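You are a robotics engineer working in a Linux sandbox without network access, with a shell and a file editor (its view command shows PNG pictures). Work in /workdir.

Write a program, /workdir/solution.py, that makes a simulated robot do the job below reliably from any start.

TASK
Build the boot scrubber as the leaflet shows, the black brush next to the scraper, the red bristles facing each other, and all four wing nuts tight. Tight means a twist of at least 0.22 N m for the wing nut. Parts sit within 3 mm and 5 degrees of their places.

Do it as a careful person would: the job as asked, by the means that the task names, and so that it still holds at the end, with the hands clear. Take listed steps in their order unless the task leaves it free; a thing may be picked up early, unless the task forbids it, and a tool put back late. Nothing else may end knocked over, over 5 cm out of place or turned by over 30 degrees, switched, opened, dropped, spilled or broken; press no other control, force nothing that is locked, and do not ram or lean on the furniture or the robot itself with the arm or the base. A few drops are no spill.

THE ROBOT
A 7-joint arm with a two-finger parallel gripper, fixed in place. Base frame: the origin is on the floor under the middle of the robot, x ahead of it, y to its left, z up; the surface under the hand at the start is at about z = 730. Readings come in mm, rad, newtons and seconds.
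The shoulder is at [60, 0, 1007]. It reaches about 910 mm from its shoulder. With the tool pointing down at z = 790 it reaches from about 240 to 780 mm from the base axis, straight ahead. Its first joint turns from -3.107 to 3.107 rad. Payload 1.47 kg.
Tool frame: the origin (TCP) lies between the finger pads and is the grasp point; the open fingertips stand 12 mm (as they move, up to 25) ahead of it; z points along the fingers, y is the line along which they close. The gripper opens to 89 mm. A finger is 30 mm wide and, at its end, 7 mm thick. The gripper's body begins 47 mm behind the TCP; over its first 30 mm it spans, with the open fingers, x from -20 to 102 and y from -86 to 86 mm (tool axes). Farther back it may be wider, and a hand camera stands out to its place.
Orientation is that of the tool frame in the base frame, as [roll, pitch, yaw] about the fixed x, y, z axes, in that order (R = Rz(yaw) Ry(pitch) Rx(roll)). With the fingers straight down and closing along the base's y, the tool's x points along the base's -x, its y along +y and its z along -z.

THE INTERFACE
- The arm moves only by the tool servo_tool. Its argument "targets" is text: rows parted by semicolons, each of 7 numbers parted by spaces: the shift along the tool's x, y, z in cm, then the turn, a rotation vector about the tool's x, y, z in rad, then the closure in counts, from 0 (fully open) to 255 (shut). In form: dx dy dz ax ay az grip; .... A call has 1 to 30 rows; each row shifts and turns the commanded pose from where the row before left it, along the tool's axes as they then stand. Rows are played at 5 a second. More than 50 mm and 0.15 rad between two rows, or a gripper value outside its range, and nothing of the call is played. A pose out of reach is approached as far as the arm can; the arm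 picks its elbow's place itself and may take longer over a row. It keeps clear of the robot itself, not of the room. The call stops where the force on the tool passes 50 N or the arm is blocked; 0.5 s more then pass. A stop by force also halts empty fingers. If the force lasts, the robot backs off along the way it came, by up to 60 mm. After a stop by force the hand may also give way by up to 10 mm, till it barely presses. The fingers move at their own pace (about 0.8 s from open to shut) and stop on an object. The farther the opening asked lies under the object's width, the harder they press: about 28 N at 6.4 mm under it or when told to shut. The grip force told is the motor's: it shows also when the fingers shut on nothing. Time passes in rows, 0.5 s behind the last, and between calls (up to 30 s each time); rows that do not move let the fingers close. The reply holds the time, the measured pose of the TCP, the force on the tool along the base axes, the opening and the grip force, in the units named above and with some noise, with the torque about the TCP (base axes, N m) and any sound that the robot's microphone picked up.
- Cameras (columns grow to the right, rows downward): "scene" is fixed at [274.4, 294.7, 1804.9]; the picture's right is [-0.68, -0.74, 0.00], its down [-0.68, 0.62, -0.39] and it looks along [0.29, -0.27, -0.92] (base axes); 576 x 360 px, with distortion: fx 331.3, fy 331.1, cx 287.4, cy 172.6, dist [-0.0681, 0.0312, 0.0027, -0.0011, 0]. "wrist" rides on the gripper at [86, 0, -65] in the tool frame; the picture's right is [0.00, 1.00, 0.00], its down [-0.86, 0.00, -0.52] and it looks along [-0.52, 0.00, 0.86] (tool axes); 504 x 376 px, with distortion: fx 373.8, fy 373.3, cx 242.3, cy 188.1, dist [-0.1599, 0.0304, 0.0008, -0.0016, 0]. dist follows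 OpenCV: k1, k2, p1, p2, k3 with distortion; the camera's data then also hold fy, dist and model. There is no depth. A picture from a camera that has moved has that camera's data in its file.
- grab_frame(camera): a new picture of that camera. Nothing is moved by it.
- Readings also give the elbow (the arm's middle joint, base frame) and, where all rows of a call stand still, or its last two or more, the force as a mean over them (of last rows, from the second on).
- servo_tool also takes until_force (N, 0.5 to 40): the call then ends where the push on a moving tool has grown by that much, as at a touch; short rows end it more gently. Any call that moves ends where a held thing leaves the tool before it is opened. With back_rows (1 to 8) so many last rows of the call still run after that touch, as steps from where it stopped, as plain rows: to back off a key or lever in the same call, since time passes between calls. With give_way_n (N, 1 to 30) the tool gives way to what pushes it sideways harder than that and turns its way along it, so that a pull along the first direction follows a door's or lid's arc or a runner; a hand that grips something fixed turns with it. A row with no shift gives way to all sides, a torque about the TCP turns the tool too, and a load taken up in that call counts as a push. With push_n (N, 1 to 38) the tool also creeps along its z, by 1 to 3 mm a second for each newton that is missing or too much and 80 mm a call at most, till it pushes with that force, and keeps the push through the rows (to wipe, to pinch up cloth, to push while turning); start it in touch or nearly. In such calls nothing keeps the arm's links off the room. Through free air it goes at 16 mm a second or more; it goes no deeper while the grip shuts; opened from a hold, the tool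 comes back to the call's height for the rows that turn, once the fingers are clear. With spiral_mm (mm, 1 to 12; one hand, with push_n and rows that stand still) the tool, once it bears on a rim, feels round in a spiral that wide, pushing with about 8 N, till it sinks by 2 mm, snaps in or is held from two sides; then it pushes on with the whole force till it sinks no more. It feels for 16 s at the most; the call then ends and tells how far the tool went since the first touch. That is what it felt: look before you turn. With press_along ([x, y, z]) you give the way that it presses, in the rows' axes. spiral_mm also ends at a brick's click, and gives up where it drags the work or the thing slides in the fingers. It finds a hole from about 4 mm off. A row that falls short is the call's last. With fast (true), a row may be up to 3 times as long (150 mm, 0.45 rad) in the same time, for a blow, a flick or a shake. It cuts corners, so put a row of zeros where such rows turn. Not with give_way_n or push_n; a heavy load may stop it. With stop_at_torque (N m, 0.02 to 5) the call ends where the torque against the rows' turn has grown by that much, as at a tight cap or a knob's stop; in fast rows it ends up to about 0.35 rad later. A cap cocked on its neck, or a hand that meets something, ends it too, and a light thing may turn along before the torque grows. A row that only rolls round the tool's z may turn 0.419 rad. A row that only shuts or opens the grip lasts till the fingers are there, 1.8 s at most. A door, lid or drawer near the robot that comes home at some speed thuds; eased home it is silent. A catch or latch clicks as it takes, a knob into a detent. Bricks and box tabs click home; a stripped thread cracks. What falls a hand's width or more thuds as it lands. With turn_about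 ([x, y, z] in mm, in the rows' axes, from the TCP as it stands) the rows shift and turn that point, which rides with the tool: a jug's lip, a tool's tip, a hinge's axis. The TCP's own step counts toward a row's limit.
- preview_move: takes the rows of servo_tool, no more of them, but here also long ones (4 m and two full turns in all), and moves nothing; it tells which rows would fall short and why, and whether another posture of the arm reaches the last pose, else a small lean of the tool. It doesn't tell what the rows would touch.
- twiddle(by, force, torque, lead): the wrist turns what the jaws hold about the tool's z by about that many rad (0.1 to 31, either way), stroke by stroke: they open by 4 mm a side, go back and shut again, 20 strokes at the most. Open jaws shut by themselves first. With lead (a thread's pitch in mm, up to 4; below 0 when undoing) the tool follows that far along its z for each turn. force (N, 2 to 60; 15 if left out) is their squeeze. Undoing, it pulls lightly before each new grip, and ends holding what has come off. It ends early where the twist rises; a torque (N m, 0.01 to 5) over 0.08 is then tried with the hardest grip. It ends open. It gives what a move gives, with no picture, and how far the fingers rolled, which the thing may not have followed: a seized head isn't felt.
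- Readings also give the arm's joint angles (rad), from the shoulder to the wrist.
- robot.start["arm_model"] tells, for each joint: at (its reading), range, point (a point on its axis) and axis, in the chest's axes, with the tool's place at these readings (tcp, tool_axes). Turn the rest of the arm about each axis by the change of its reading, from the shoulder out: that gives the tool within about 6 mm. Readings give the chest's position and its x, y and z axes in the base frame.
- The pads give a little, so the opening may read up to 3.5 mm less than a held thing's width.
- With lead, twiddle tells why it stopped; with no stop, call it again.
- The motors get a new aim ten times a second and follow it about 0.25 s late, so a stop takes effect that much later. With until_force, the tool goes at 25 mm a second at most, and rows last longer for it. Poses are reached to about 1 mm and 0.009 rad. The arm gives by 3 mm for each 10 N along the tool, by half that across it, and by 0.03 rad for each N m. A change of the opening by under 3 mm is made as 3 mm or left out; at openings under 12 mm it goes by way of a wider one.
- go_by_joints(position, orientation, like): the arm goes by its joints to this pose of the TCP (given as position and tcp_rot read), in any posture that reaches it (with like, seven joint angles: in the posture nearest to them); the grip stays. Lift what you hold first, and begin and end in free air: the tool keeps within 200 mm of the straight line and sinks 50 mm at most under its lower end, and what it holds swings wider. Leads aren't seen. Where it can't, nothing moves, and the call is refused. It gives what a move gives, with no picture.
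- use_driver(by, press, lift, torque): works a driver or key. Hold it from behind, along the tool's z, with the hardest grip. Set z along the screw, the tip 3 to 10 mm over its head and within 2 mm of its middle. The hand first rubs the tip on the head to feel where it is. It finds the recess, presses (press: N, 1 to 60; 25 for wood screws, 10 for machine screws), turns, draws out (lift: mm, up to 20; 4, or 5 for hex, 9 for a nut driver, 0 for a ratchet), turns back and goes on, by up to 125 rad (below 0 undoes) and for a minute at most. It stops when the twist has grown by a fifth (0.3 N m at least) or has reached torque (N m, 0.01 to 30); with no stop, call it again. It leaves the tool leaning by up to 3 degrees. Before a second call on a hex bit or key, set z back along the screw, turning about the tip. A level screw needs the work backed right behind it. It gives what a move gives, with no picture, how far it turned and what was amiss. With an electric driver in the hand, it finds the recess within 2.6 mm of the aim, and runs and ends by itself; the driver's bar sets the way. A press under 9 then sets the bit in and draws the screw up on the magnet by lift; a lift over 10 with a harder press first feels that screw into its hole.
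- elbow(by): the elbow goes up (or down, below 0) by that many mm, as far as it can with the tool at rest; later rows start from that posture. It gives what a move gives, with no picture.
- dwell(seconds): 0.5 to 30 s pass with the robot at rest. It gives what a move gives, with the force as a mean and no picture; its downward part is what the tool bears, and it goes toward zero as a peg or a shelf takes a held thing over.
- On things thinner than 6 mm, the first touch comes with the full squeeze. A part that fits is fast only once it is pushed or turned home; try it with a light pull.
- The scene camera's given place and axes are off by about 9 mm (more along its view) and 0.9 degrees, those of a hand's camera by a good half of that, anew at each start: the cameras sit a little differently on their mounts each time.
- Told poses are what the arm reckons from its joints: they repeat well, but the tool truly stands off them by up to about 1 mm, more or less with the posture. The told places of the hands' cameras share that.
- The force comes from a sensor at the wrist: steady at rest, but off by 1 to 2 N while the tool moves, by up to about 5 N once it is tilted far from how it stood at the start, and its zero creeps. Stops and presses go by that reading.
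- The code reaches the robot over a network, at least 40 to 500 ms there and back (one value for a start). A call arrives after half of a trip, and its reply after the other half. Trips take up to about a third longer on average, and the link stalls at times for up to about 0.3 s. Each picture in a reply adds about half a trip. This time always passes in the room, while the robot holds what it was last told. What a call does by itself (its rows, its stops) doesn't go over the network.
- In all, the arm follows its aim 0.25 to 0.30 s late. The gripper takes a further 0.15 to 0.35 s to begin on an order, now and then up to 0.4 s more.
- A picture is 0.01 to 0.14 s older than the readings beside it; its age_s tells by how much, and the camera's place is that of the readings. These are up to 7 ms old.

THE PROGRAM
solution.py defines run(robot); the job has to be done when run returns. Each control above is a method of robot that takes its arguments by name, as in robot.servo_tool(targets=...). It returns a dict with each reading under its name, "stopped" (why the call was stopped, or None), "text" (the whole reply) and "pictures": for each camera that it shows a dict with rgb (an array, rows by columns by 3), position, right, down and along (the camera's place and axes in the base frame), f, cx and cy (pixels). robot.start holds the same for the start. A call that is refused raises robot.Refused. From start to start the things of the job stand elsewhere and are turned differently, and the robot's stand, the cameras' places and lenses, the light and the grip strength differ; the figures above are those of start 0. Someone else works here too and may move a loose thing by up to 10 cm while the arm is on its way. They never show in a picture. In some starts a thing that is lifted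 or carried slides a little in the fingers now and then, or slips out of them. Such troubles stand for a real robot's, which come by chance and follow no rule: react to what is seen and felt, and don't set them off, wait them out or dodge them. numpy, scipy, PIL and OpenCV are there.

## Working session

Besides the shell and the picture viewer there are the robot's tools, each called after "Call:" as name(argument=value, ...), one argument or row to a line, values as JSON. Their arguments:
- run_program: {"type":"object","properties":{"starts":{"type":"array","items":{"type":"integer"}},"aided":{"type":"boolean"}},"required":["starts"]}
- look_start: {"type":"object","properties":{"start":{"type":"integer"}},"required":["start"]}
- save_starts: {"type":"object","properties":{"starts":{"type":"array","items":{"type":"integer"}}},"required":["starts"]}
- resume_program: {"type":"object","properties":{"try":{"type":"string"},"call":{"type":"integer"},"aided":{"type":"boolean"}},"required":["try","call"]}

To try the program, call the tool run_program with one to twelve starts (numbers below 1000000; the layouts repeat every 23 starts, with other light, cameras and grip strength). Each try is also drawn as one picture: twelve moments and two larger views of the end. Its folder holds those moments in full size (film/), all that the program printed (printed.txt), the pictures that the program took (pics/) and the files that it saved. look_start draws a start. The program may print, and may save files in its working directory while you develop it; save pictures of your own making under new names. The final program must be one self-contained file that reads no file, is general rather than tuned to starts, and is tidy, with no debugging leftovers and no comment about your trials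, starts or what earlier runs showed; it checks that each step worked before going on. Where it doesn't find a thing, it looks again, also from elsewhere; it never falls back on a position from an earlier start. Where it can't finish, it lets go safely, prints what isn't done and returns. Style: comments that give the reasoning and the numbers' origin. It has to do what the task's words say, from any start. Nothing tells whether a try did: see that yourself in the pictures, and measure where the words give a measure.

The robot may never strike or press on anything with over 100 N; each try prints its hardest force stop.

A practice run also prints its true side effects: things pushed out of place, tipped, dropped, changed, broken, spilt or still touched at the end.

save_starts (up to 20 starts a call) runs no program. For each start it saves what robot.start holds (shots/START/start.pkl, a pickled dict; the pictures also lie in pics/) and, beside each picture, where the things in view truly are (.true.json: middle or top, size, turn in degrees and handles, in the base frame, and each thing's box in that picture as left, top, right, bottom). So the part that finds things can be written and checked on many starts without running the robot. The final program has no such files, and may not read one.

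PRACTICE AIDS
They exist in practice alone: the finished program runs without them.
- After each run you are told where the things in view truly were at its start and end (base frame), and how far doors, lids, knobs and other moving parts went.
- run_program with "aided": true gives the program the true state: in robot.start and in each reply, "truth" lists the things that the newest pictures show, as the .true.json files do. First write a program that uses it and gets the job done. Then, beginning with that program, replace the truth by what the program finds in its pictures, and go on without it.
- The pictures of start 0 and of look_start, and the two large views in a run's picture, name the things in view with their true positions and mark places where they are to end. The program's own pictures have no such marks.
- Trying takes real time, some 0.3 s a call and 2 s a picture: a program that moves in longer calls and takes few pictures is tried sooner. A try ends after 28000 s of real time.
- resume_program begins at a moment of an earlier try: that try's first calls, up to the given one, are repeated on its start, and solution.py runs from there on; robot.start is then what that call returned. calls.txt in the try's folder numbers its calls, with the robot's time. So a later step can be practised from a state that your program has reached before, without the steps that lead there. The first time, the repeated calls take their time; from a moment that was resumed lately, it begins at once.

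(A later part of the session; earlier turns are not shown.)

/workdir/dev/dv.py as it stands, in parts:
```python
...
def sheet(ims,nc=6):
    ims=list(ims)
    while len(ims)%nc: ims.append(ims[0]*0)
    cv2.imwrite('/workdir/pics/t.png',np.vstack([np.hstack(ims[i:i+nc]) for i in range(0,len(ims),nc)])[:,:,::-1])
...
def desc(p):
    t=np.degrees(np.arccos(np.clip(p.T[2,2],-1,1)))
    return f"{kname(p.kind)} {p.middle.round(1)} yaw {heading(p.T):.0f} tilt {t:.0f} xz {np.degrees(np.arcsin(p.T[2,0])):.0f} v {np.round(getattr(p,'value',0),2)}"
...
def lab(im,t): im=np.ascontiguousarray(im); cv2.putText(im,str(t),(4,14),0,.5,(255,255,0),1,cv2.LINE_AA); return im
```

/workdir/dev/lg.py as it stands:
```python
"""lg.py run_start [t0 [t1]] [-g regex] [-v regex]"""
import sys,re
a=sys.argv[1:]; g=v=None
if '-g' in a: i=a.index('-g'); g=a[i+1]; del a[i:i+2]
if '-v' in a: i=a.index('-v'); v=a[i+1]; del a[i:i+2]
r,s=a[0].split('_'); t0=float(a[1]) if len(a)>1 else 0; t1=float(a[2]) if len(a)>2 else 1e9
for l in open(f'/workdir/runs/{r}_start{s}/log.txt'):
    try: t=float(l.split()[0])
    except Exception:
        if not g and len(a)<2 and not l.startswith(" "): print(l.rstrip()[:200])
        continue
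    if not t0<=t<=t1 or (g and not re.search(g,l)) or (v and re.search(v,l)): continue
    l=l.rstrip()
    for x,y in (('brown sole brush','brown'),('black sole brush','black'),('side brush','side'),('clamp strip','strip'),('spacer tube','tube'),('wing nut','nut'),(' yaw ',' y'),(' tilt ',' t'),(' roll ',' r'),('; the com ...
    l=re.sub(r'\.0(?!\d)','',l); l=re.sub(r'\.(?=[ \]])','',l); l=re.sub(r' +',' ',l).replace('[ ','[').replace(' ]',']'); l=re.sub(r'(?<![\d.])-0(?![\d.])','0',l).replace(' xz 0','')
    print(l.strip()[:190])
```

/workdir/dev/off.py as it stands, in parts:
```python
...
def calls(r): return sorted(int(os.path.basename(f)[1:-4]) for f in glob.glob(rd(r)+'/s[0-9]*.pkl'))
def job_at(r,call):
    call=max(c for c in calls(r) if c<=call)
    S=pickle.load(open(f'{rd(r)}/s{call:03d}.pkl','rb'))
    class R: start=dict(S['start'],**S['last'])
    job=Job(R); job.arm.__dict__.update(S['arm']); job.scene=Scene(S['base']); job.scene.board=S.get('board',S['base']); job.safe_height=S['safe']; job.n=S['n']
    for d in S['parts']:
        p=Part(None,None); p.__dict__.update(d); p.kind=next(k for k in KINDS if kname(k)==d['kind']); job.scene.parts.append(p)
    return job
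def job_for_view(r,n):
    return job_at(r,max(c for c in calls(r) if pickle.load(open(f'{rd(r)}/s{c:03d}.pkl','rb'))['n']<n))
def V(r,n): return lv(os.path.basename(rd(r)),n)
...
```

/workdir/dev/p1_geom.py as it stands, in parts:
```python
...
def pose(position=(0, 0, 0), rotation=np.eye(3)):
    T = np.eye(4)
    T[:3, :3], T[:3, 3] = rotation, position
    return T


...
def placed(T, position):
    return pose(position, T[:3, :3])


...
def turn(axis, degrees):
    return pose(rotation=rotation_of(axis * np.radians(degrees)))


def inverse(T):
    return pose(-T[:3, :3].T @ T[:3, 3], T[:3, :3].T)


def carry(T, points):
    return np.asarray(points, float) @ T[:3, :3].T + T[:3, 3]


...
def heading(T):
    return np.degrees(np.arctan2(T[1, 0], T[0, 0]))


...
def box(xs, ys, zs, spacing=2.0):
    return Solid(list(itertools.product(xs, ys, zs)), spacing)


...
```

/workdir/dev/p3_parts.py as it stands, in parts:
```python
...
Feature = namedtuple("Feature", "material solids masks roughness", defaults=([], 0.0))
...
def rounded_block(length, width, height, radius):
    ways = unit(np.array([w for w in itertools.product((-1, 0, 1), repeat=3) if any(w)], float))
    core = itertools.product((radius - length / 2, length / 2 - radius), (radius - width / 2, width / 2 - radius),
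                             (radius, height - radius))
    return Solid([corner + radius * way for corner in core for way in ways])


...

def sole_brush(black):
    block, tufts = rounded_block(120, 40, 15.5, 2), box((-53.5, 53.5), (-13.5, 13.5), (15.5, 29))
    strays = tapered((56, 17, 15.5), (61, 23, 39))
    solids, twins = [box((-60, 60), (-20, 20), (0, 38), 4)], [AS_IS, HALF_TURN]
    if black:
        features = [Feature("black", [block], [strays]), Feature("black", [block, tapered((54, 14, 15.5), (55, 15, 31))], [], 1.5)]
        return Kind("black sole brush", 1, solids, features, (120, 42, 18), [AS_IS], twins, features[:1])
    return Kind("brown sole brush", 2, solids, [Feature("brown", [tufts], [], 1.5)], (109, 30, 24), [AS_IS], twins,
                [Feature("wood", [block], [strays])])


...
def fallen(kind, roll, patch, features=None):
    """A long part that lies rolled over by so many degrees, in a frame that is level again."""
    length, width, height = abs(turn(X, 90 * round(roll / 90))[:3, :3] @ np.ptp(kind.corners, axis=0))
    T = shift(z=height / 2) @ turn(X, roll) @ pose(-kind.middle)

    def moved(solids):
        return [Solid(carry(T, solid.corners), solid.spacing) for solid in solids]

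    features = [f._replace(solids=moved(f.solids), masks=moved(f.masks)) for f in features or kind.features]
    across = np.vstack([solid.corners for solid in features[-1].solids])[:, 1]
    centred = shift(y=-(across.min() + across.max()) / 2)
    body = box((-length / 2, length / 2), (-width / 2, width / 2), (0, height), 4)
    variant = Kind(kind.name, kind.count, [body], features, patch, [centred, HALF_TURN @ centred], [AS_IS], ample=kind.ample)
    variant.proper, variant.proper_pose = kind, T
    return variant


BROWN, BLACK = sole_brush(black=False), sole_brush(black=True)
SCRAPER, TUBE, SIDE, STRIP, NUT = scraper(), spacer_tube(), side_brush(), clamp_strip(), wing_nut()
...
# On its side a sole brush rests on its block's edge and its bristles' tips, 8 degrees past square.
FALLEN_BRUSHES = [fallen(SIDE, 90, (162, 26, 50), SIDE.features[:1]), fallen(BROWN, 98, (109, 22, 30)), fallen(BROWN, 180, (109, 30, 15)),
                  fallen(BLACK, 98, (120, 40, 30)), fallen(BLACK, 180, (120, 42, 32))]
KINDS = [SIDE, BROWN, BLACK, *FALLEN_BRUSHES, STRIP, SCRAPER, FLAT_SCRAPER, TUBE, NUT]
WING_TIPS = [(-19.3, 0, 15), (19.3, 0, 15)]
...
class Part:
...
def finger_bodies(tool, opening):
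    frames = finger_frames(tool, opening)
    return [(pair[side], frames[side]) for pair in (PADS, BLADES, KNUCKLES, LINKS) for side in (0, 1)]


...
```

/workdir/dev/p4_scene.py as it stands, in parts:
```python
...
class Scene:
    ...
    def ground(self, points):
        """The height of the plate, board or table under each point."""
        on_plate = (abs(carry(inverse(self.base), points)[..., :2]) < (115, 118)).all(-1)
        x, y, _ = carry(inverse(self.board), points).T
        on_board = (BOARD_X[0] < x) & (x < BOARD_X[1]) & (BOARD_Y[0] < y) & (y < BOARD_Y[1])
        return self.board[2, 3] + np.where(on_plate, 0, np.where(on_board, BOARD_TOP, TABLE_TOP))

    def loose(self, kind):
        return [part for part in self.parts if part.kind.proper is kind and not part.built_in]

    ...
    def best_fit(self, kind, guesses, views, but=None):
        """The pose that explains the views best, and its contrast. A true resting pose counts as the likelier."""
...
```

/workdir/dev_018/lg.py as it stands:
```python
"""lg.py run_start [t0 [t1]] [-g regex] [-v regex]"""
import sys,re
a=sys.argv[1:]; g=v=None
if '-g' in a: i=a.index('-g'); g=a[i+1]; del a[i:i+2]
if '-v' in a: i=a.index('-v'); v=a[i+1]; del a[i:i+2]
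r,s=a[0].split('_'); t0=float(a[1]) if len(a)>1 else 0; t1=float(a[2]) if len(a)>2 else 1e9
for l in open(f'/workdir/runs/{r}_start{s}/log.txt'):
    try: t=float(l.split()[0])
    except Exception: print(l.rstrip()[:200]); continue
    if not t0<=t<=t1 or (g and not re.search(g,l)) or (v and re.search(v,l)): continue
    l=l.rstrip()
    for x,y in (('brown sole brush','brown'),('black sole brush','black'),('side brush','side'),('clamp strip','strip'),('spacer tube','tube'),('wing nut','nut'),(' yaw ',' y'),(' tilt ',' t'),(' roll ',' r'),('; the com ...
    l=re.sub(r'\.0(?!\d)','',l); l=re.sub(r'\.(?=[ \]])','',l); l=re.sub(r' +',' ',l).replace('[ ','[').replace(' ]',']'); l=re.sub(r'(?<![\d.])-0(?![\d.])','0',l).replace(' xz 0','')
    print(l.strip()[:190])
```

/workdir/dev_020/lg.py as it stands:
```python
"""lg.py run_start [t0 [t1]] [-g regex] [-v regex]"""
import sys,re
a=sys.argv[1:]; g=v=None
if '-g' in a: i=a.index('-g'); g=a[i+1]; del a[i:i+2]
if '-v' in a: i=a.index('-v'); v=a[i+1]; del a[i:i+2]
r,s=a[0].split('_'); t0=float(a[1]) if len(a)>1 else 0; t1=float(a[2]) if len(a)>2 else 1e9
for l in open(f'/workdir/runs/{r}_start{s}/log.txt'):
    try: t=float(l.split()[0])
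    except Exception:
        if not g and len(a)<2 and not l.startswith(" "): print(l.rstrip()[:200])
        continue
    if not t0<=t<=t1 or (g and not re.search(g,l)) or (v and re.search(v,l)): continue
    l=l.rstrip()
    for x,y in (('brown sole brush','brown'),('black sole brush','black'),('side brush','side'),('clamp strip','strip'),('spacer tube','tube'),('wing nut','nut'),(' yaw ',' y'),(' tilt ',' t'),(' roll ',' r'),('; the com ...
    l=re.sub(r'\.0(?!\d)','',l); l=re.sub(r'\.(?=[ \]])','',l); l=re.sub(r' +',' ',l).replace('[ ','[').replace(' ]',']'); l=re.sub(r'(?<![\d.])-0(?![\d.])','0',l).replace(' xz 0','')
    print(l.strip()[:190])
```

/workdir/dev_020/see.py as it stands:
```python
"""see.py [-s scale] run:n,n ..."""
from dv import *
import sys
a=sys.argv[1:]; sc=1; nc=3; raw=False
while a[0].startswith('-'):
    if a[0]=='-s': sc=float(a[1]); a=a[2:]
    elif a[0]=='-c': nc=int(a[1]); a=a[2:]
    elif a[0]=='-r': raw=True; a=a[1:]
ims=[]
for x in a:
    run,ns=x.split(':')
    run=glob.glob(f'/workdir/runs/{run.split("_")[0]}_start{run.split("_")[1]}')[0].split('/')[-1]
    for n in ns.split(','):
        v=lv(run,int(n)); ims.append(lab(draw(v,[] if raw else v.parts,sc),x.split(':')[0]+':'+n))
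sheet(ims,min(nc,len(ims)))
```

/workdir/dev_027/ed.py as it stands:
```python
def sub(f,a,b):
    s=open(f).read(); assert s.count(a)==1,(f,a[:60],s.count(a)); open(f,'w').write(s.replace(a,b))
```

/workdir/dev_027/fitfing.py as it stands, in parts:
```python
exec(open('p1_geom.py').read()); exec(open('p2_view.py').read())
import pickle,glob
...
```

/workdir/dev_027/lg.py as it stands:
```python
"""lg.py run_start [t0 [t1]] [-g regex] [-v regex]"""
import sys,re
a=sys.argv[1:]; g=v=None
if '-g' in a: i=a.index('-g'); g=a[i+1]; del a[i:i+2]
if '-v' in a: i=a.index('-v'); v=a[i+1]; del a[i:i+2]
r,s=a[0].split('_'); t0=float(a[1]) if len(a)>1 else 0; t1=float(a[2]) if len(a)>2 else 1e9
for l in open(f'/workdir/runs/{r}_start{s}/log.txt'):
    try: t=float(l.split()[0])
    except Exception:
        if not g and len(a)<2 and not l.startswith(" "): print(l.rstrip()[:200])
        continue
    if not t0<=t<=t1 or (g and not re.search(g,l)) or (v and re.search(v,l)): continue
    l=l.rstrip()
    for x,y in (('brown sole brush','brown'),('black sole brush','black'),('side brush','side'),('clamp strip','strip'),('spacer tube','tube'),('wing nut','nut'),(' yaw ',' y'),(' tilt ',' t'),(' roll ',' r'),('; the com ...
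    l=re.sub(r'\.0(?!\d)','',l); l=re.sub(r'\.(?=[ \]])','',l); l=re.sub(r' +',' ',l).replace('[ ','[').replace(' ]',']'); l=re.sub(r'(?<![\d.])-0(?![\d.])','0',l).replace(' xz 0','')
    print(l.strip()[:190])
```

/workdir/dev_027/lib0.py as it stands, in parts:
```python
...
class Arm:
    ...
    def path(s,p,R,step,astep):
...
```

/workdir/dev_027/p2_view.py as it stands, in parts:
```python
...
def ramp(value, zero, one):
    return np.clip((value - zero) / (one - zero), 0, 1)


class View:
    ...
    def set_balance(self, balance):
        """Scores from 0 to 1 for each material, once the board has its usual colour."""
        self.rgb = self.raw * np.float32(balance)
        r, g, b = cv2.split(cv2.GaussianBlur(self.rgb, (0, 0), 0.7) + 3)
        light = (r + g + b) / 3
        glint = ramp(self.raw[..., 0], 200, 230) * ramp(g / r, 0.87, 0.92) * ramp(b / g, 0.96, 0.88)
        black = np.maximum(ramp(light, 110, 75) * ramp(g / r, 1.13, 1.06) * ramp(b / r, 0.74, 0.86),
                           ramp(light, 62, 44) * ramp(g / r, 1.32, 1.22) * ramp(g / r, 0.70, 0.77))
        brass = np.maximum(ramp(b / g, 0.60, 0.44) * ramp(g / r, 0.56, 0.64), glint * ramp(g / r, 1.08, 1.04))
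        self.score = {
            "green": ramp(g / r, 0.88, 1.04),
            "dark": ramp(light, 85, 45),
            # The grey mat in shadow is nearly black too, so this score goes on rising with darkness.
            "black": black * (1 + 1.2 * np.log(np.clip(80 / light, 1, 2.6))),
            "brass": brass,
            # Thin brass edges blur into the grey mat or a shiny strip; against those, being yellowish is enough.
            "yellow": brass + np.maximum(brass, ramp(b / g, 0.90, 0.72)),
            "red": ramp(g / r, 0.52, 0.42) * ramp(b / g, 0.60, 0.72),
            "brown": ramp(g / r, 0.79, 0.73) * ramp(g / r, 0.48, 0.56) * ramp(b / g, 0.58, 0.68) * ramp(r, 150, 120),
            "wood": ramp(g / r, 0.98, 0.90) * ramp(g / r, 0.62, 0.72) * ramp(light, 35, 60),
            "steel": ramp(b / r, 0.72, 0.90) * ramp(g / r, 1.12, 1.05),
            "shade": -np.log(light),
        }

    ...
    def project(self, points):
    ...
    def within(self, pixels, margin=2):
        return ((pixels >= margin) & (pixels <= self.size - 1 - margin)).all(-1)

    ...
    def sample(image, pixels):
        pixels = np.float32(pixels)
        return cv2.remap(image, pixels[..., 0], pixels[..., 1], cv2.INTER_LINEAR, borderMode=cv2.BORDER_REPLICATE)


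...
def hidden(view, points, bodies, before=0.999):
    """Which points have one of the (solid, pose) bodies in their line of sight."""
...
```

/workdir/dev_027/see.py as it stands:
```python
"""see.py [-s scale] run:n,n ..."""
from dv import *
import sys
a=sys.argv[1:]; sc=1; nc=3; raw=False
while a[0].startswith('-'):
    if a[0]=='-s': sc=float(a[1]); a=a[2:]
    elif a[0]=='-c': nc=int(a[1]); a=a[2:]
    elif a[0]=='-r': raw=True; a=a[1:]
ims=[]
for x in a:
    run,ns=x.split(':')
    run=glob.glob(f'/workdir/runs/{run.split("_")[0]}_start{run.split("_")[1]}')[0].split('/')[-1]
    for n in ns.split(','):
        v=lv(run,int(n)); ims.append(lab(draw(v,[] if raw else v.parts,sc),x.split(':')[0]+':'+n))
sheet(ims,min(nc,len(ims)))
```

```bash
cd /workdir/dev; python3 lg.py 028_149 0 330 | head -60; python3 see.py -s 1 -c 4 -r 028_149:13,14,15,16,17,18,19,20 027_131:17,18,19,20
```

```text
15.4 base [673.8 -6.9 749] 0.16 0.93 mount [1.1 1.2 -10.7 0.2 -0.1 0.2]
25.4 found side [697.9 338.5 759.2] y-180 t0 0.97 | [698 338 758] y-90 t0
25.4 found side [698.1 247.2 759.4] y-180 t0 0.92 | [698 246 758] y-90 t0
25.4 found brown [634.9 -306.9 761.4] y90 t0 0.89 | [634 -309 760] y-90 t0
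25.4 found brown [706.9 -307.2 761] y90 t0 0.91 | [706 -309 760] y-90 t0
25.4 found black [779.2 -307.1 761.2] y90 t0 0.99 | [778 -309 760] y-90 t0
25.4 found strip [698.7 165 753.3] y0 t0 0.81 | [698 163 751] y-90 t0
25.4 found strip [698.9 -178.9 752.9] y0 t0 0.88 | [698 -181 751] y-90 t0
25.4 found scraper [573.7 -306.5 765.6] y90 t0 0.72 | [573 -309 766] y-90 t0
25.4 found tube [521.3 26.9 760] y-5 t0 0.92 | [521 25 759] y79 t0
25.4 found tube [432.2 276.7 749] y-8 t0 1 | [432 275 748] y-19 t0
25.4 found tube [532.7 292 760.1] y-5 t0 1 | [533 290 759] y-90 t0
25.4 found tube [484.4 409.2 741] y4 t90 xz -2 1 | [484 408 739] y-177 t90
25.4 found nut [497.9 -134.1 750.3] y-37 t88 xz 3 0.83 | [497 -135 749] y-39 t90
25.4 found nut [434.6 -171.9 739.8] y72 t93 xz 22 0.85 | [434 -172 738] y76 t90
25.4 found nut [431.4 -365.6 740] y-51 t84 xz 1 0.88 | [431 -367 738] y129 t90
25.4 found nut [454.7 -265.2 739.3] y-96 t88 0.89 | [454 -266 738] y-95 t90
25.4 fetch brown [634.9 -306.9 761.4] y90 t0 call 17
43.2 seen 9 brown [635.3 -306.9 761] y90 t0 [0.94 0.94] | [634 -309 760] y-90 t0
49.9 ways up 0.84 [0.84 0.46 0.75]
49.9 seen 10 brown [635.2 -306.2 760.9] y90 t0 [0.84 0.74] | [634 -309 760] y-90 t0
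49.9 ways up 0.4 [np.float64(0.44) 0.61 0.46]
49.9 plan final y-90 t0 r0 w 40 58 cost 0 -> [685.8 -6.8 749] y-90 t0 r0
56.4 grip 40.1 off [0 -0.2 0.2] f [-0.2 -0.2 -0.1]
60.1 in hand 11 [1.5 0.2 -0.1] [76 0.93] w 40.1 brown [685.8 -10.1 880.5] y90 t0 | [685 -11 880] y-90 t0
66.2 lowered [0.1 -0.1 4.4] drop 4.08 f [0.1 -0.2 -0.6]
72.8 pressed 0 0.93 f [-0.8 -0.2 0.7]
79 ways up 0.47 [0.86 0.47 0.82]
79 seen 12 brown [707.5 -306.3 761] y90 t0 [0.86 0.86] | [706 -309 760] y-90 t0
81.4 plan final y-90 t0 r0 w 40 58 cost 14.4 -> [747.8 -6.7 749] y-90 t0 r0
85.9 grip 40.1 off [0.4 0 -0.4] f [-0.5 0.1 -0.6]
87.6 TOPPLE brown [707.5 -306.3 761] y90 t0 82 up 80.18 y0 t0 r82
95.7 astray [-1.4 -4.3 3] [-3.6 -6.1 4.8] 1 {} False
110.3 pictures [13 14 15 16] | [634 -249 761] y-58 t98
110.3 found brown/98 [645.9 -241.2 762.1] y-58 t0 0.95 | [634 -249 761] y-58 t98
110.3 fetch brown/98 [645.9 -241.2 762.1] y-58 t0 call 58
115.8 ways up 0.6 [0.46 0.81 0.44]
115.8 seen 17 brown/98 [641.2 -245.5 763.6] y123 t14 xz 3 [0.81 0.81] | [634 -249 761] y-58 t98
115.8 found nut [461 -263.2 744.1] y-53 t37 xz 36 0.84 | [454 -266 738] y-95 t90
121 ways up 0.81 [0.43 0.65 0.43]
121 seen 18 brown/98 [641.2 -245.6 764.1] y123 t15 xz 3 [0.81 0.82] | [634 -249 761] y-58 t98
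125.8 ways up 0.86 [0.44 0.85 0.79]
125.8 seen 19 brown/98 [639.9 -246.2 763.5] y122 t25 xz 6 [0.86 0.83] | [634 -249 761] y-58 t98
130.1 ways up 0.89 [0.54 0.87 0.47]
130.1 seen 20 brown/98 [640.7 -245.5 763.6] y122 t21 [0.89 0.92] | [634 -249 761] y-58 t98
135.1 TROUBLE its pose would not settle
136.4 fetch brown/98 [640.7 -245.5 763.6] y122 t21 call 78
143.4 ways up 0.83 [0.52 0.83 0.47]
143.4 seen 23 brown/98 [640.7 -244.1 762.1] y123 t0 [0.83 0.97] | [634 -249 761] y-58 t98
148.1 ways up 0.88 [0.44 0.88 0.39]
148.1 seen 24 brown/98 [641 -244.7 762.2] y123 t0 [0.88 0.78] | [634 -249 761] y-58 t98
148.1 plan stage y-57 t0 r0 w 38 56 cost 0 -> [394.4 -52.9 746] y-20 t0 r-52
152.4 grip 39.1 off [-0.1 -0.3 -0.6] f [-0.6 -0.8 0.4]
156 TROUBLE a move was stopped (the held thing left the tool)
160 found brown [523.6 -199.9 761] y149 t0 0.96 | [523 -201 760] y-31 t0
160 fetch brown [523.6 -199.9 761] y149 t0 call 93
163.8 seen 26 brown [523.1 -199.5 761] y149 t0 [0.96 0.96] | [523 -201 760] y-31 t0
171.2 ways up 0.87 [0.86 0.85 0.88]
171.2 seen 27 brown [522.8 -199.5 760.9] y149 t0 [0.87 0.77] | [523 -201 760] y-31 t0
171.2 plan final y-31 t10 r0 w 40 58 cost 10 -> [747.8 -6.7 749] y-90 t10 r0
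```

View /workdir/pics/t.png

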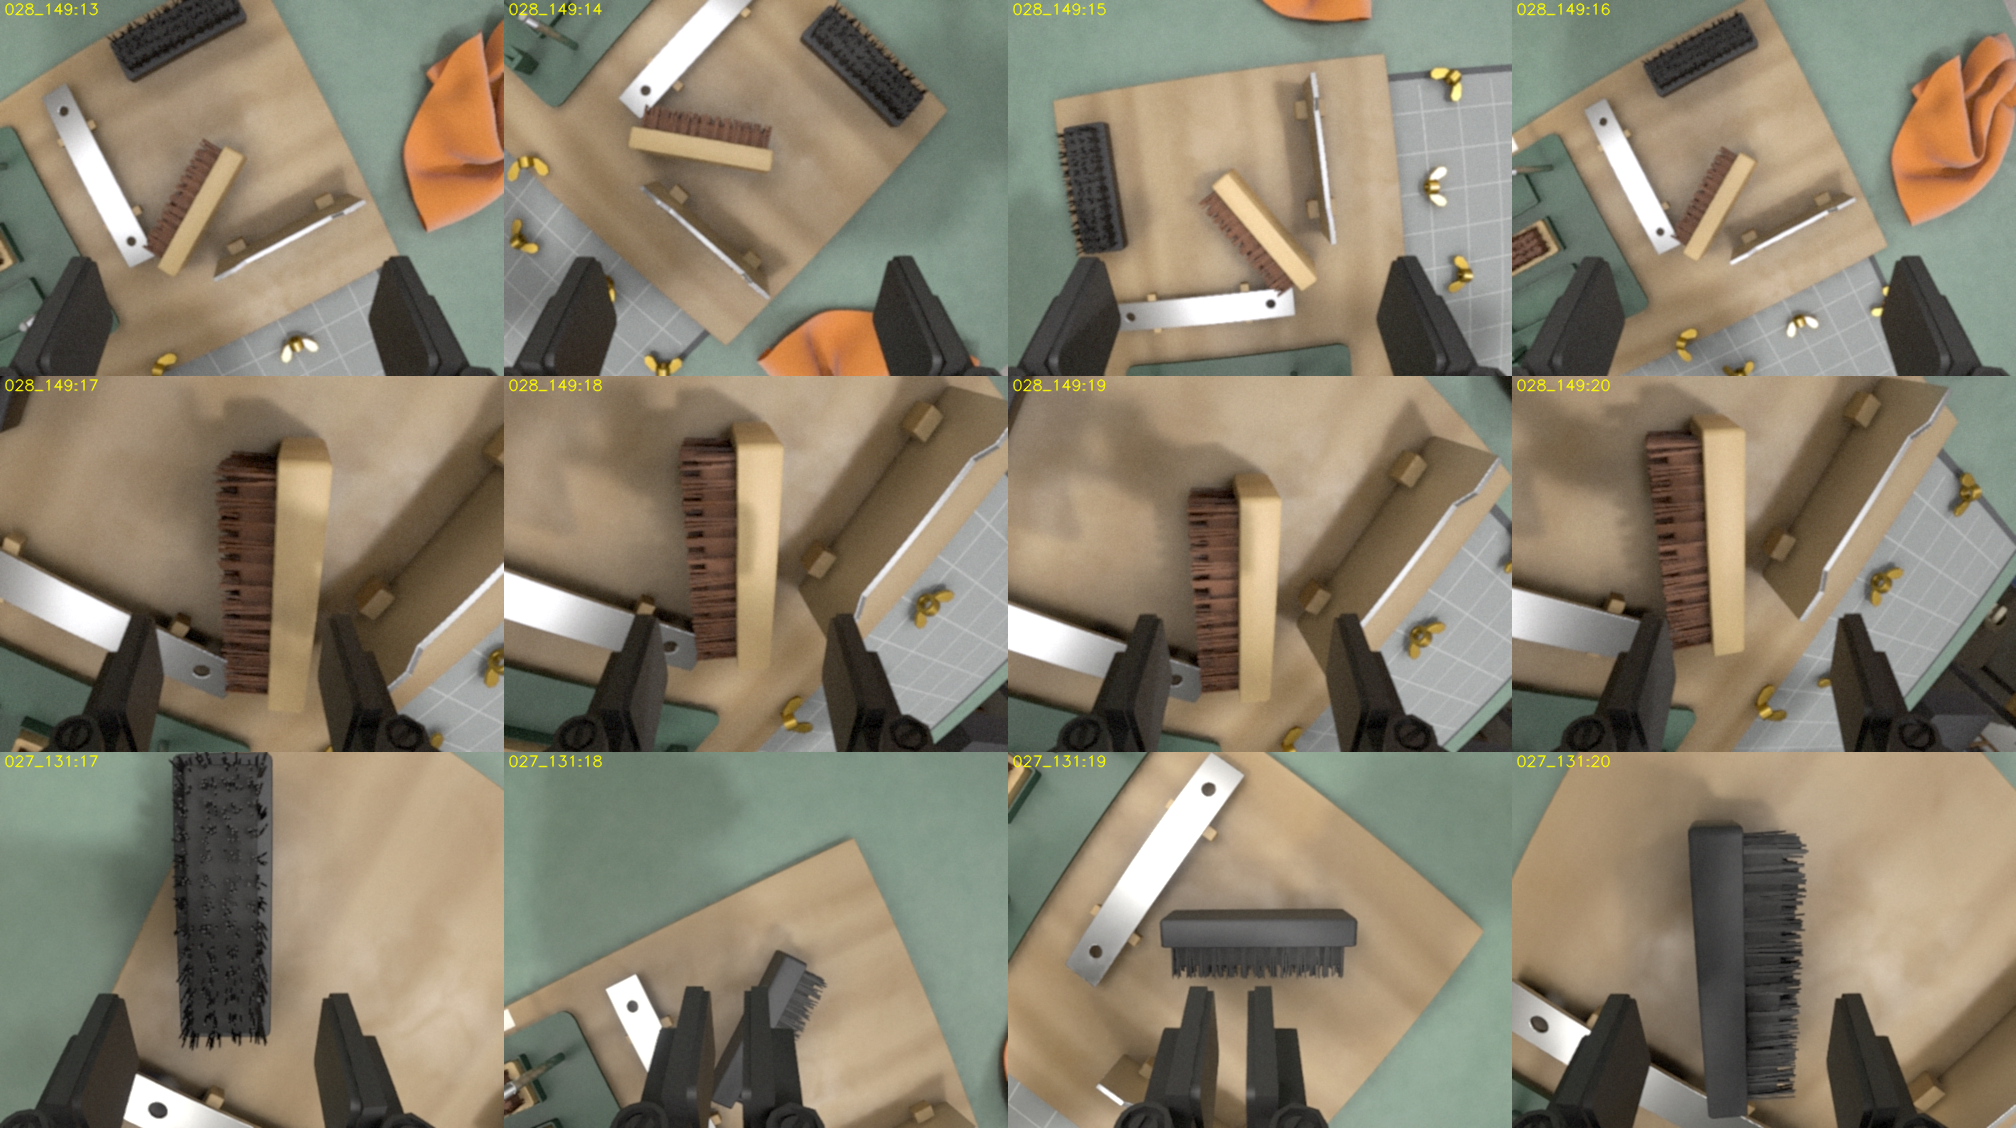

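```bash
cd /workdir/dev; python3 lg.py 027_131 140 260 | head -30; cat > t2.py <<'EOF'
from off import *
def grain(v):
    s=v.score['shade']
    return cv2.GaussianBlur(abs(s-cv2.GaussianBlur(s,(0,0),1.5)),(0,0),1.5)
ims=[]
for r,ns in (('028_149',(9,10,12,13,15,17,19,23)),('027_131',(17,18,19,20))):
    for n in ns:
        v=V(r,n); ims.append(lab(np.dstack([np.uint8((grain(v)*2500).clip(0,255))]*3),f'{r}:{n}'))
sheet(ims,4)
EOF
python3 t2.py
```

```text
143.8 grip 40 off [0.5 -0.6 -0.9] f [-0.1 -0.2 -0.1]
146.2 TROUBLE a move was stopped (row 5: the held thing left the tool)
151.1 found black [703.4 -314.3 760.6] y128 t0 0.79 | [705 -317 761] y128 t98
151.1 fetch black [703.4 -314.3 760.6] y128 t0 call 70
154.7 seen 19 black [705.9 -317.3 760.5] y128 t0 [0.72 0.72] | [705 -317 761] y128 t98
161.4 seen 20 black [706.4 -318.1 760.6] y128 t0 [0.7 0.68] | [705 -317 761] y128 t98
161.4 plan final y-52 t10 r0 w 40 58 cost 10 -> [624.1 -60.5 748.6] y-90 t10 r0
168 grip 38.1 off [0 0 -0.7] f [-0.2 -0.6 2.1]
172.5 in hand 21 DOUBT [0 0 0] [68 0.33 0.32] w 38.1 black [624 -60.4 881.3] y90 t0 | [623 -59 882] y90 t90
179.6 lowered [0.5 0.4 4] drop 3.48 f [0.1 0 -0.7]
187.5 astray [4.2 0.7 0.3] [0 0 0.7] 11 {'until_force': 10} True
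187.5 pressed 0 3.2 f [0 0 0.7]
187.5 TROUBLE it does not sit in its place
189.1 astray [4 0.7 1.5] [1 -0.1 2] 1 {} False
190.6 astray [2.4 1 0.1] [0.1 -0.1 -0.6] 3 {} False
202.7 base checked 0.93 [-0.1 0 0 0 0 0]
202.7 fetch black [624.6 -60.1 771.6] y90 t0 call 95
213.4 seen 26 black [624 -64 783.3] y90 t9 xz 9 [0.85 0.84] | [621 -59 768] y90 t98
218.8 seen 27 black [623 -63.2 778.5] y91 t6 xz 5 [0.74 0.68] | [621 -59 768] y90 t98
224.2 seen 28 black [622.1 -63 785] y90 t5 xz -2 [0.7 0.71] | [621 -59 768] y90 t98
229.7 seen 29 black [622.1 -62.3 785.6] y90 t4 xz -3 [0.69 0.66] | [621 -59 768] y90 t98
236.4 seen 30 black [622.2 -62.8 782] y91 t3 xz 2 [0.72 0.73] | [621 -59 768] y90 t98
242.2 TROUBLE its pose would not settle
244.1 fetch black [622.2 -62.8 782] y91 t3 xz 2 call 119
250 seen 33 black [619.5 -61 772.4] y90 t21 [0.83 0.89] | [621 -59 768] y90 t98
250 TROUBLE the hand cannot get at it
250 fetch black [619.5 -61 772.4] y90 t21 call 123
259 seen 35 black [619.2 -59.8 770.7] y90 t22 [0.89 0.88] | [621 -59 768] y90 t98
259 TROUBLE the hand cannot get at it
259 fetch black [619.2 -59.8 770.7] y90 t22 call 127
```

View /workdir/pics/t.png

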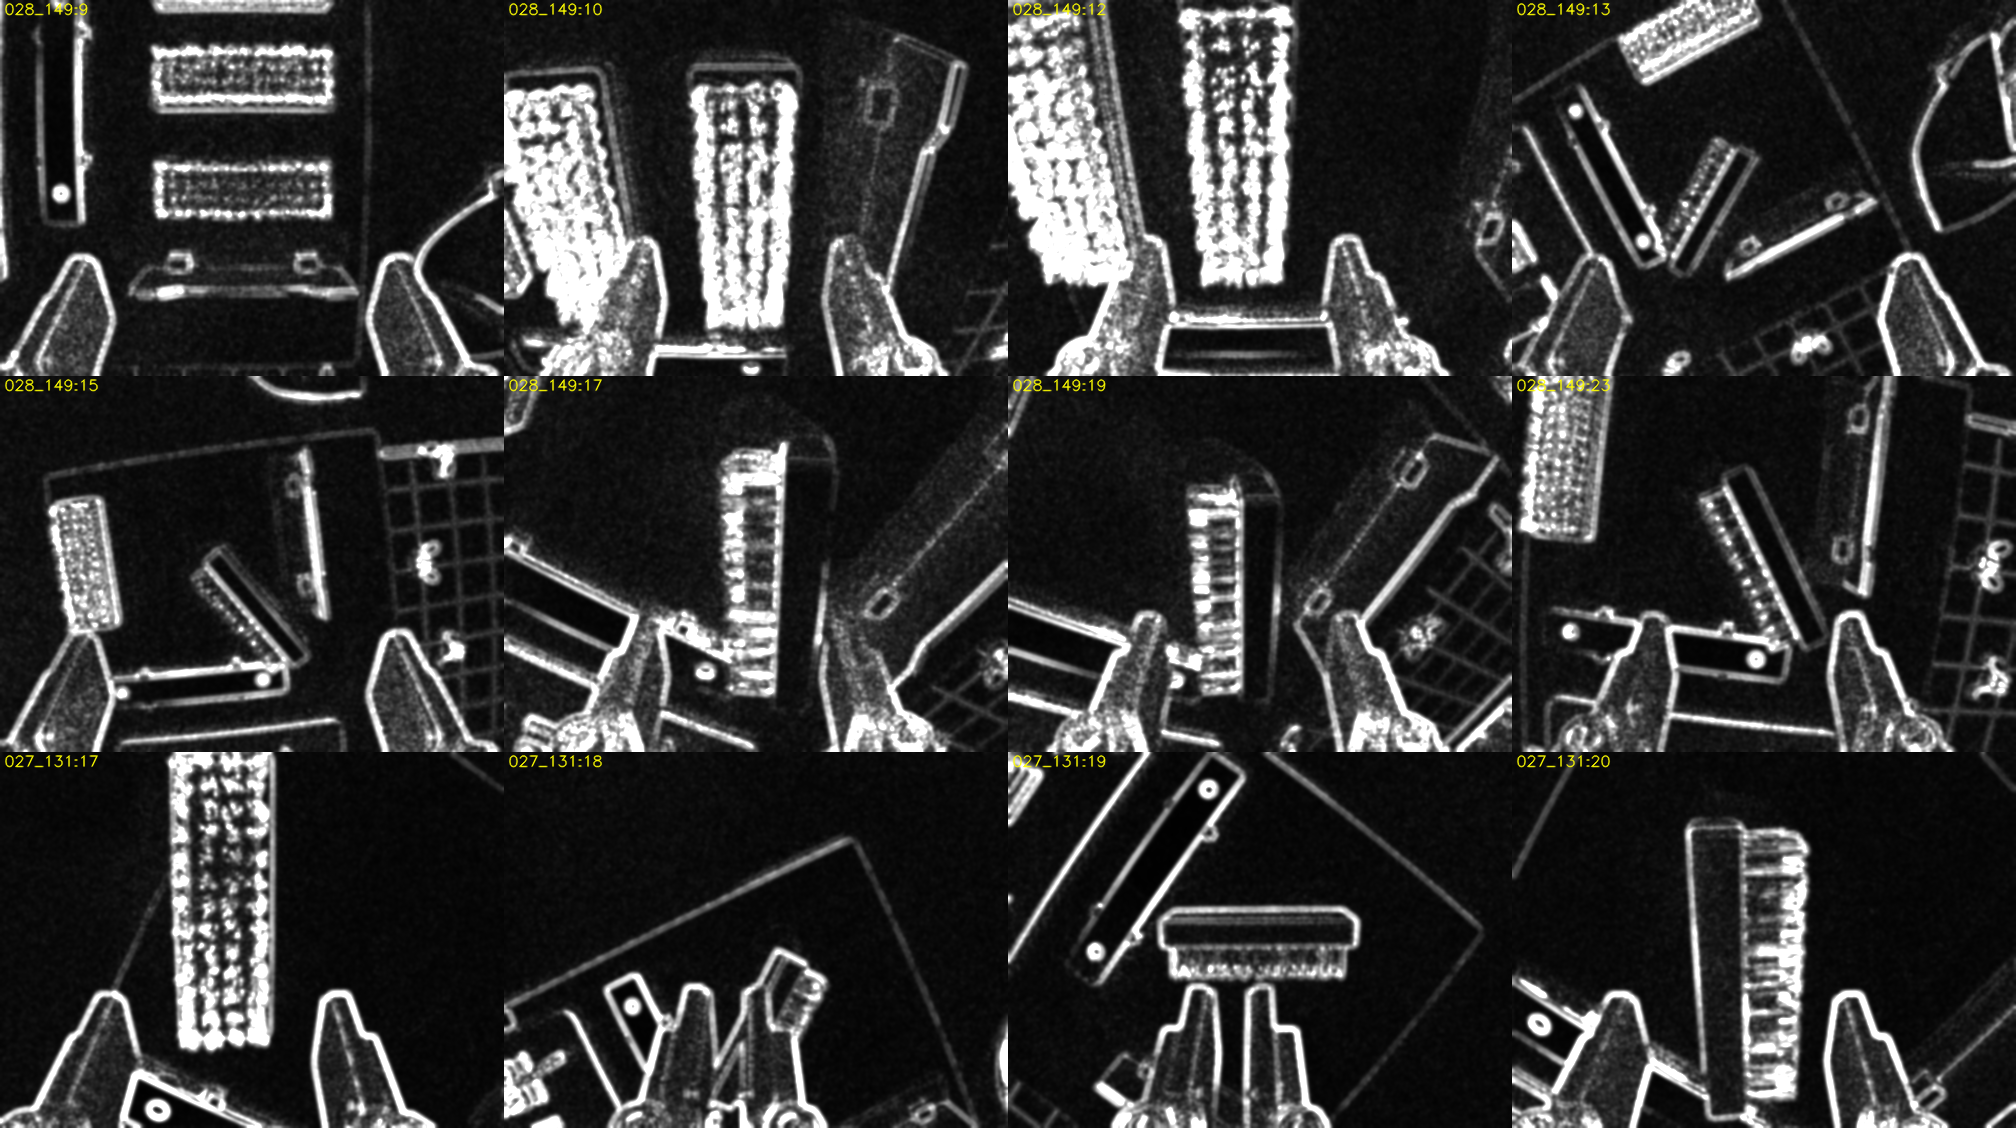

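```bash
cd /workdir/dev; cat > t2.py <<'EOF'
from off import *
def col(v,P):
    px=v.project(P); k=v.within(px,5)&~hidden(v,P,finger_bodies(v.tool,v.opening))
    if k.sum()<5: return None
    c=v.sample(cv2.GaussianBlur(v.rgb,(0,0),0.7)+3,px[k][None])[0]
    return np.c_[c[:,1]/c[:,0],c[:,2]/c[:,1],c[:,2]/c[:,0],c.mean(1)]
xs=np.linspace(-50,50,21)
def line(T,y,z): return carry(T,[(x,y,z) for x in xs])
def s(c): return '-' if c is None else ' '.join('%.2f'%x for x in np.median(c,0)[:3])+' %3.0f'%np.median(c[:,3])+' [%.2f %.2f]'%tuple(np.percentile(c[:,1],(10,90)))
for d in sorted(glob.glob('/workdir/runs/02[57]*')):
    r=os.path.basename(d).replace('start','')
    job=job_at(r,calls(r)[0]); p=job.scene.loose(SIDE)[0]
    out=[]
    for n in range(5,9):
        v=V(r,n); c=col(v,line(p.T,0,34))
        if c is not None: out.append(s(c))
    b=job.scene.board; v=V(r,9)
    print(r,out[:1],'board',s(col(V(r,8),carry(b,[(-60,-250-x*2,-7) for x in xs]))),'|',s(col(v,carry(b,[(-2,-300-x,-7) for x in xs]))))
T=pose((634,-249,761))@turn(Z,-58)
for n in range(13,25):
    v=V('028_149',n); print(n,[s(col(v,line(T,y,19))) for y in (-25,-11,10,28)])
EOF
python3 t2.py
```

```text
025_100 ['0.80 0.65 0.52 166 [0.64 0.66]'] board 0.71 0.75 0.54  59 [0.71 0.95] | 0.84 0.79 0.67 122 [0.77 0.81]
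025_103 ['0.81 0.67 0.54 145 [0.66 0.68]'] board 0.72 0.80 0.58  63 [0.77 0.97] | 0.87 0.82 0.71 111 [0.80 0.83]
025_106 ['0.80 0.68 0.54 138 [0.67 0.69]'] board 0.73 0.81 0.59  59 [0.73 0.98] | 0.85 0.83 0.71 118 [0.81 0.84]
025_109 ['0.81 0.64 0.52 141 [0.63 0.67]'] board 0.74 0.79 0.60  76 [0.77 0.99] | 0.87 0.83 0.72 130 [0.81 0.84]
025_110 ['0.81 0.70 0.57 149 [0.67 0.73]'] board 0.72 0.80 0.58  63 [0.76 0.99] | 0.86 0.81 0.70 129 [0.78 0.83]
025_111 ['0.81 0.67 0.54 125 [0.64 0.69]'] board 0.72 0.78 0.58  65 [0.75 0.98] | 0.87 0.83 0.72 132 [0.79 0.85]
025_112 ['0.81 0.66 0.54 134 [0.66 0.68]'] board 0.71 0.79 0.57  58 [0.75 0.98] | 0.86 0.84 0.72 127 [0.81 0.85]
025_113 ['0.81 0.67 0.54 135 [0.65 0.69]'] board 0.73 0.80 0.62  67 [0.76 0.98] | 0.87 0.84 0.73 119 [0.80 0.85]
025_92 ['0.81 0.67 0.54 137 [0.66 0.68]'] board 0.71 0.79 0.58  60 [0.76 0.98] | 0.86 0.83 0.71 111 [0.80 0.84]
025_94 ['0.79 0.67 0.54 142 [0.67 0.69]'] board 0.69 0.78 0.56  59 [0.73 0.98] | 0.84 0.83 0.69 105 [0.80 0.84]
025_95 ['0.82 0.69 0.56 141 [0.64 0.71]'] board 0.74 0.78 0.59  77 [0.77 0.99] | 0.87 0.82 0.71 126 [0.79 0.83]
025_97 ['0.82 0.66 0.54 139 [0.65 0.67]'] board 0.74 0.79 0.60  71 [0.77 0.98] | 0.88 0.82 0.72 137 [0.78 0.84]
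027_116 ['0.82 0.68 0.55 145 [0.67 0.69]'] board 0.73 0.81 0.60  76 [0.77 1.00] | 0.86 0.84 0.72 125 [0.80 0.85]
027_119 ['0.82 0.69 0.56 145 [0.64 0.70]'] board 0.72 0.78 0.58  77 [0.76 0.97] | 0.87 0.80 0.70 137 [0.77 0.81]
027_121 ['0.81 0.66 0.53 129 [0.64 0.68]'] board 0.74 0.78 0.60  74 [0.77 0.98] | 0.86 0.82 0.71 122 [0.79 0.83]
027_122 ['0.80 0.67 0.54 133 [0.66 0.68]'] board 0.70 0.79 0.56  58 [0.73 0.98] | 0.86 0.84 0.72 116 [0.81 0.86]
027_124 ['0.80 0.67 0.54 120 [0.67 0.69]'] board 0.71 0.81 0.60  60 [0.78 1.01] | 0.86 0.84 0.72 107 [0.81 0.86]
027_125 ['0.82 0.70 0.57 136 [0.67 0.73]'] board 0.71 0.80 0.58  70 [0.77 1.00] | 0.88 0.84 0.74 124 [0.80 0.85]
027_127 ['0.82 0.71 0.58 124 [0.65 0.73]'] board 0.72 0.79 0.60  66 [0.76 1.00] | 0.88 0.84 0.74 110 [0.82 0.85]
027_128 ['0.83 0.67 0.56 117 [0.65 0.68]'] board 0.73 0.79 0.59  67 [0.77 0.99] | 0.91 0.83 0.76 115 [0.81 0.85]
027_130 ['0.81 0.69 0.56 131 [0.65 0.71]'] board 0.72 0.79 0.59  67 [0.77 0.98] | 0.87 0.83 0.72 129 [0.80 0.84]
027_131 ['0.80 0.67 0.53 131 [0.65 0.68]'] board 0.71 0.80 0.58  70 [0.77 0.99] | 0.86 0.83 0.71 120 [0.80 0.84]
027_135 ['0.81 0.66 0.53 139 [0.65 0.68]'] board 0.72 0.78 0.60  62 [0.74 0.97] | 0.87 0.83 0.72 122 [0.81 0.84]
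027_137 ['0.81 0.65 0.53 111 [0.64 0.67]'] board 0.75 0.79 0.61  80 [0.77 0.99] | 0.89 0.82 0.73 116 [0.78 0.84]
13 ['0.84 0.79 0.66  85 [0.76 0.81]', '0.83 0.69 0.57 149 [0.66 0.71]', '0.66 0.77 0.51  64 [0.74 0.79]', '0.86 0.82 0.70 106 [0.80 0.99]']
14 ['0.83 0.78 0.66  85 [0.74 0.81]', '0.83 0.69 0.57 149 [0.66 0.70]', '0.66 0.77 0.51  63 [0.74 0.79]', '0.86 0.82 0.70 104 [0.80 0.85]']
15 ['0.84 0.79 0.66 118 [0.77 0.81]', '0.85 0.73 0.62 199 [0.72 0.73]', '0.67 0.76 0.51  81 [0.75 0.79]', '0.86 0.81 0.70 125 [0.78 1.01]']
16 ['0.84 0.80 0.67 118 [0.78 0.81]', '0.83 0.71 0.59 168 [0.70 0.72]', '0.67 0.77 0.52  66 [0.76 0.80]', '0.85 0.82 0.70 107 [0.81 0.94]']
17 ['0.85 0.80 0.68 121 [0.62 0.83]', '0.81 0.66 0.52 114 [0.64 0.71]', '0.64 0.72 0.45  43 [0.69 0.75]', '0.84 0.79 0.66  75 [0.75 0.96]']
18 ['0.81 0.74 0.60  98 [0.68 0.82]', '0.84 0.72 0.61 171 [0.64 0.76]', '0.65 0.73 0.47  52 [0.70 0.76]', '0.85 0.77 0.64  69 [0.74 0.96]']
19 ['0.82 0.74 0.60 113 [0.66 0.82]', '0.85 0.72 0.61 176 [0.65 0.76]', '0.65 0.72 0.47  55 [0.69 0.76]', '0.84 0.78 0.65  71 [0.76 0.95]']
20 ['0.84 0.78 0.65 122 [0.66 0.82]', '0.84 0.74 0.62 174 [0.69 0.76]', '0.66 0.75 0.49  57 [0.72 0.78]', '0.82 0.74 0.61  58 [0.73 0.77]']
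21 ['0.79 0.71 0.57  50 [0.65 0.74]', '0.81 0.65 0.53 114 [0.64 0.68]', '0.65 0.73 0.47  45 [0.70 0.76]', '0.85 0.82 0.70 101 [0.50 0.98]']
22 ['0.81 0.73 0.59  75 [0.72 0.76]', '0.82 0.67 0.55 137 [0.66 0.70]', '0.66 0.77 0.51  62 [0.74 0.79]', '0.85 0.81 0.69  93 [0.79 0.84]']
23 ['0.84 0.80 0.67 134 [0.77 0.81]', '0.84 0.73 0.61 200 [0.71 0.74]', '0.66 0.76 0.51  83 [0.75 0.77]', '0.85 0.81 0.69 122 [0.79 0.93]']
24 ['0.81 0.72 0.58  90 [0.64 0.81]', '0.80 0.66 0.53 113 [0.64 0.68]', '0.63 0.72 0.45  40 [0.65 0.76]', '0.85 0.79 0.67  81 [0.76 0.96]']
```

```bash
cd /workdir/dev; cat > e1.py <<'EOF'
from ed import sub
sub('p2_view.py','''            "steel":''','''            "pale": ramp(b / g, 0.78, 0.73) * ramp(g / r, 0.72, 0.77) * ramp(g / r, 0.94, 0.89) * ramp(light, 80, 105),
            "steel":''')
sub('p3_parts.py','''def sole_brush(black):
    block, tufts = rounded_block(120, 40, 15.5, 2), box((-53.5, 53.5), (-13.5, 13.5), (15.5, 29))
''','''SOLE_BLOCK = rounded_block(120, 40, 15.5, 2)


def sole_brush(black):
    block, tufts = SOLE_BLOCK, box((-53.5, 53.5), (-13.5, 13.5), (15.5, 29))
''')
sub('p3_parts.py','''FALLEN_BRUSHES = [fallen(SIDE, 90, (162, 26, 50), SIDE.features[:1]), fallen(BROWN, 98, (109, 22, 30)), fallen(BROWN, 180, (109, 30, 15)),
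                  fallen(BLACK, 98, (120, 40, 30)), fallen(BLACK, 180, (120, 42, 32))]
''','''SOLE_TUFTS = box((-54, 54), (-15, 15), (15.5, 36))
FALLEN_BRUSHES = [
    fallen(SIDE, 90, (162, 26, 50), SIDE.features[:1]),
    fallen(BROWN, 98, (109, 22, 30), [Feature("brown", [SOLE_TUFTS], [SOLE_BLOCK], 1.0), Feature("pale", [SOLE_BLOCK])]),
    fallen(BLACK, 98, (120, 40, 30), [Feature("black", [SOLE_BLOCK, SOLE_TUFTS], [], 0.5)])]
''')
sub('p3_parts.py','features[-1].solids])[:, 1]','features[0].solids])[:, 1]')
EOF
cat ed.py; python3 e1.py; cat > t2.py <<'EOF'
from off import *
def compete(scene,part,views):
    kind=part.kind; out=[]
    spot = carry(part.T @ inverse(kind.rests[0]), (0, 0, 0))
    foot = placed(turn(Z, heading(part.T)), (*spot[:2], scene.ground(spot)))
    for other in KINDS:
        if other.proper is kind.proper:
            for rest in other.rests:
                T,v=scene.best_fit(other,[foot@rest],views,part); out.append((v,Part(other,T)))
    return out
if __name__=='__main__':
  for r,kind,T,sets in (('028_149',BROWN,pose((640,-245,742))@turn(Z,-58),[[13],[14],[15],[16],[17],[19],[13,17],[21,22],[23],[23,24]]),('027_131',BLACK,pose((703.4,-314.3,741.6))@turn(Z,128),[[18],[19],[20],[19,20]])):
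    for ns in sets:
        job=job_for_view(r,ns[0]); sc=job.scene; sc.parts=[p for p in sc.parts if p.kind.proper is not kind or p.built_in]
        p=Part(kind,T); sc.parts.append(p); vs=[V(r,n) for n in ns]
        o=compete(sc,p,vs); print(r,ns,[round(v,2) for v,_ in o],desc(max(o,key=lambda x:x[0])[1]))
EOF
python3 t2.py
```

```text
def sub(f,a,b):
    s=open(f).read(); assert s.count(a)==1,(f,a[:60],s.count(a)); open(f,'w').write(s.replace(a,b))Traceback (most recent call last):
  File "/workdir/dev/t2.py", line 14, in <module>
    job=job_for_view(r,ns[0]); sc=job.scene; sc.parts=[p for p in sc.parts if p.kind.proper is not kind or p.built_in]
  File "/workdir/dev/off.py", line 24, in job_for_view
    return job_at(r,max(c for c in calls(r) if pickle.load(open(f'{rd(r)}/s{c:03d}.pkl','rb'))['n']<n))
                    ~~~^^^^^^^^^^^^^^^^^^^^^^^^^^^^^^^^^^^^^^^^^^^^^^^^^^^^^^^^^^^^^^^^^^^^^^^^^^^^^^^
ValueError: max() iterable argument is empty
```

```bash
cd /workdir/dev; sed -i 's/return job_at(r,max(c for c in calls(r) if pickle.load(open(f.{rd(r)}\/s{c:03d}.pkl.,.rb.))\[.n.\]<n))/return job_at(r,max([c for c in calls(r) if pickle.load(open(f"{rd(r)}\/s{c:03d}.pkl","rb"))["n"]<n] or calls(r)[:1]))/' off.py; grep -n "def job_for_view" -A1 off.py; python3 t2.py
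```

```text
23:def job_for_view(r,n):
24-    return job_at(r,max([c for c in calls(r) if pickle.load(open(f"{rd(r)}/s{c:03d}.pkl","rb"))["n"]<n] or calls(r)[:1]))
028_149 [13] [0.45, 0.33, 0.71] brown sole brush/98 [ 636.2 -246.9  761.9] yaw 122 tilt 0 xz -0 v 0
028_149 [14] [0.5, 0.32, 0.84] brown sole brush/98 [ 636.5 -246.4  761.8] yaw 123 tilt 0 xz -0 v 0
028_149 [15] [0.43, 0.34, 0.71] brown sole brush/98 [ 634.7 -246.1  761.5] yaw 123 tilt 4 xz -1 v 0
028_149 [16] [0.48, 0.34, 0.69] brown sole brush/98 [ 636. -247.  762.] yaw 122 tilt 0 xz -0 v 0
028_149 [17] [0.44, 0.25, 0.59] brown sole brush/98 [ 636.4 -248.   762.3] yaw 122 tilt 0 xz -0 v 0
028_149 [19] [0.46, 0.34, 0.68] brown sole brush/98 [ 636.8 -248.5  768.1] yaw 124 tilt 7 xz -5 v 0
028_149 [13, 17] [0.43, 0.29, 0.62] brown sole brush/98 [ 636.  -247.4  762.3] yaw 122 tilt 0 xz -0 v 0
028_149 [21, 22] [0.47, 0.2, 0.61] brown sole brush/98 [ 636.2 -246.   761.8] yaw 123 tilt 0 xz -0 v 0
028_149 [23] [0.48, 0.34, 0.61] brown sole brush/98 [ 635.9 -247.   762.1] yaw 123 tilt 0 xz -0 v 0
028_149 [23, 24] [0.44, 0.3, 0.7] brown sole brush/98 [ 635.5 -247.3  763.7] yaw 123 tilt 4 xz -3 v 0
027_131 [18] [0.79, 0.62, 0.93] black sole brush/98 [ 705.3 -318.8  761.6] yaw -52 tilt 0 xz 0 v 0
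027_131 [19] [0.72, 0.68, 0.94] black sole brush/98 [ 705.5 -318.6  761.5] yaw -52 tilt 0 xz 0 v 0
027_131 [20] [0.72, 0.71, 0.93] black sole brush/98 [ 706.1 -320.   761.8] yaw -53 tilt 0 xz -0 v 0
027_131 [19, 20] [0.7, 0.52, 0.92] black sole brush/98 [ 705.6 -318.9  761.3] yaw -52 tilt 0 xz 0 v 0
```

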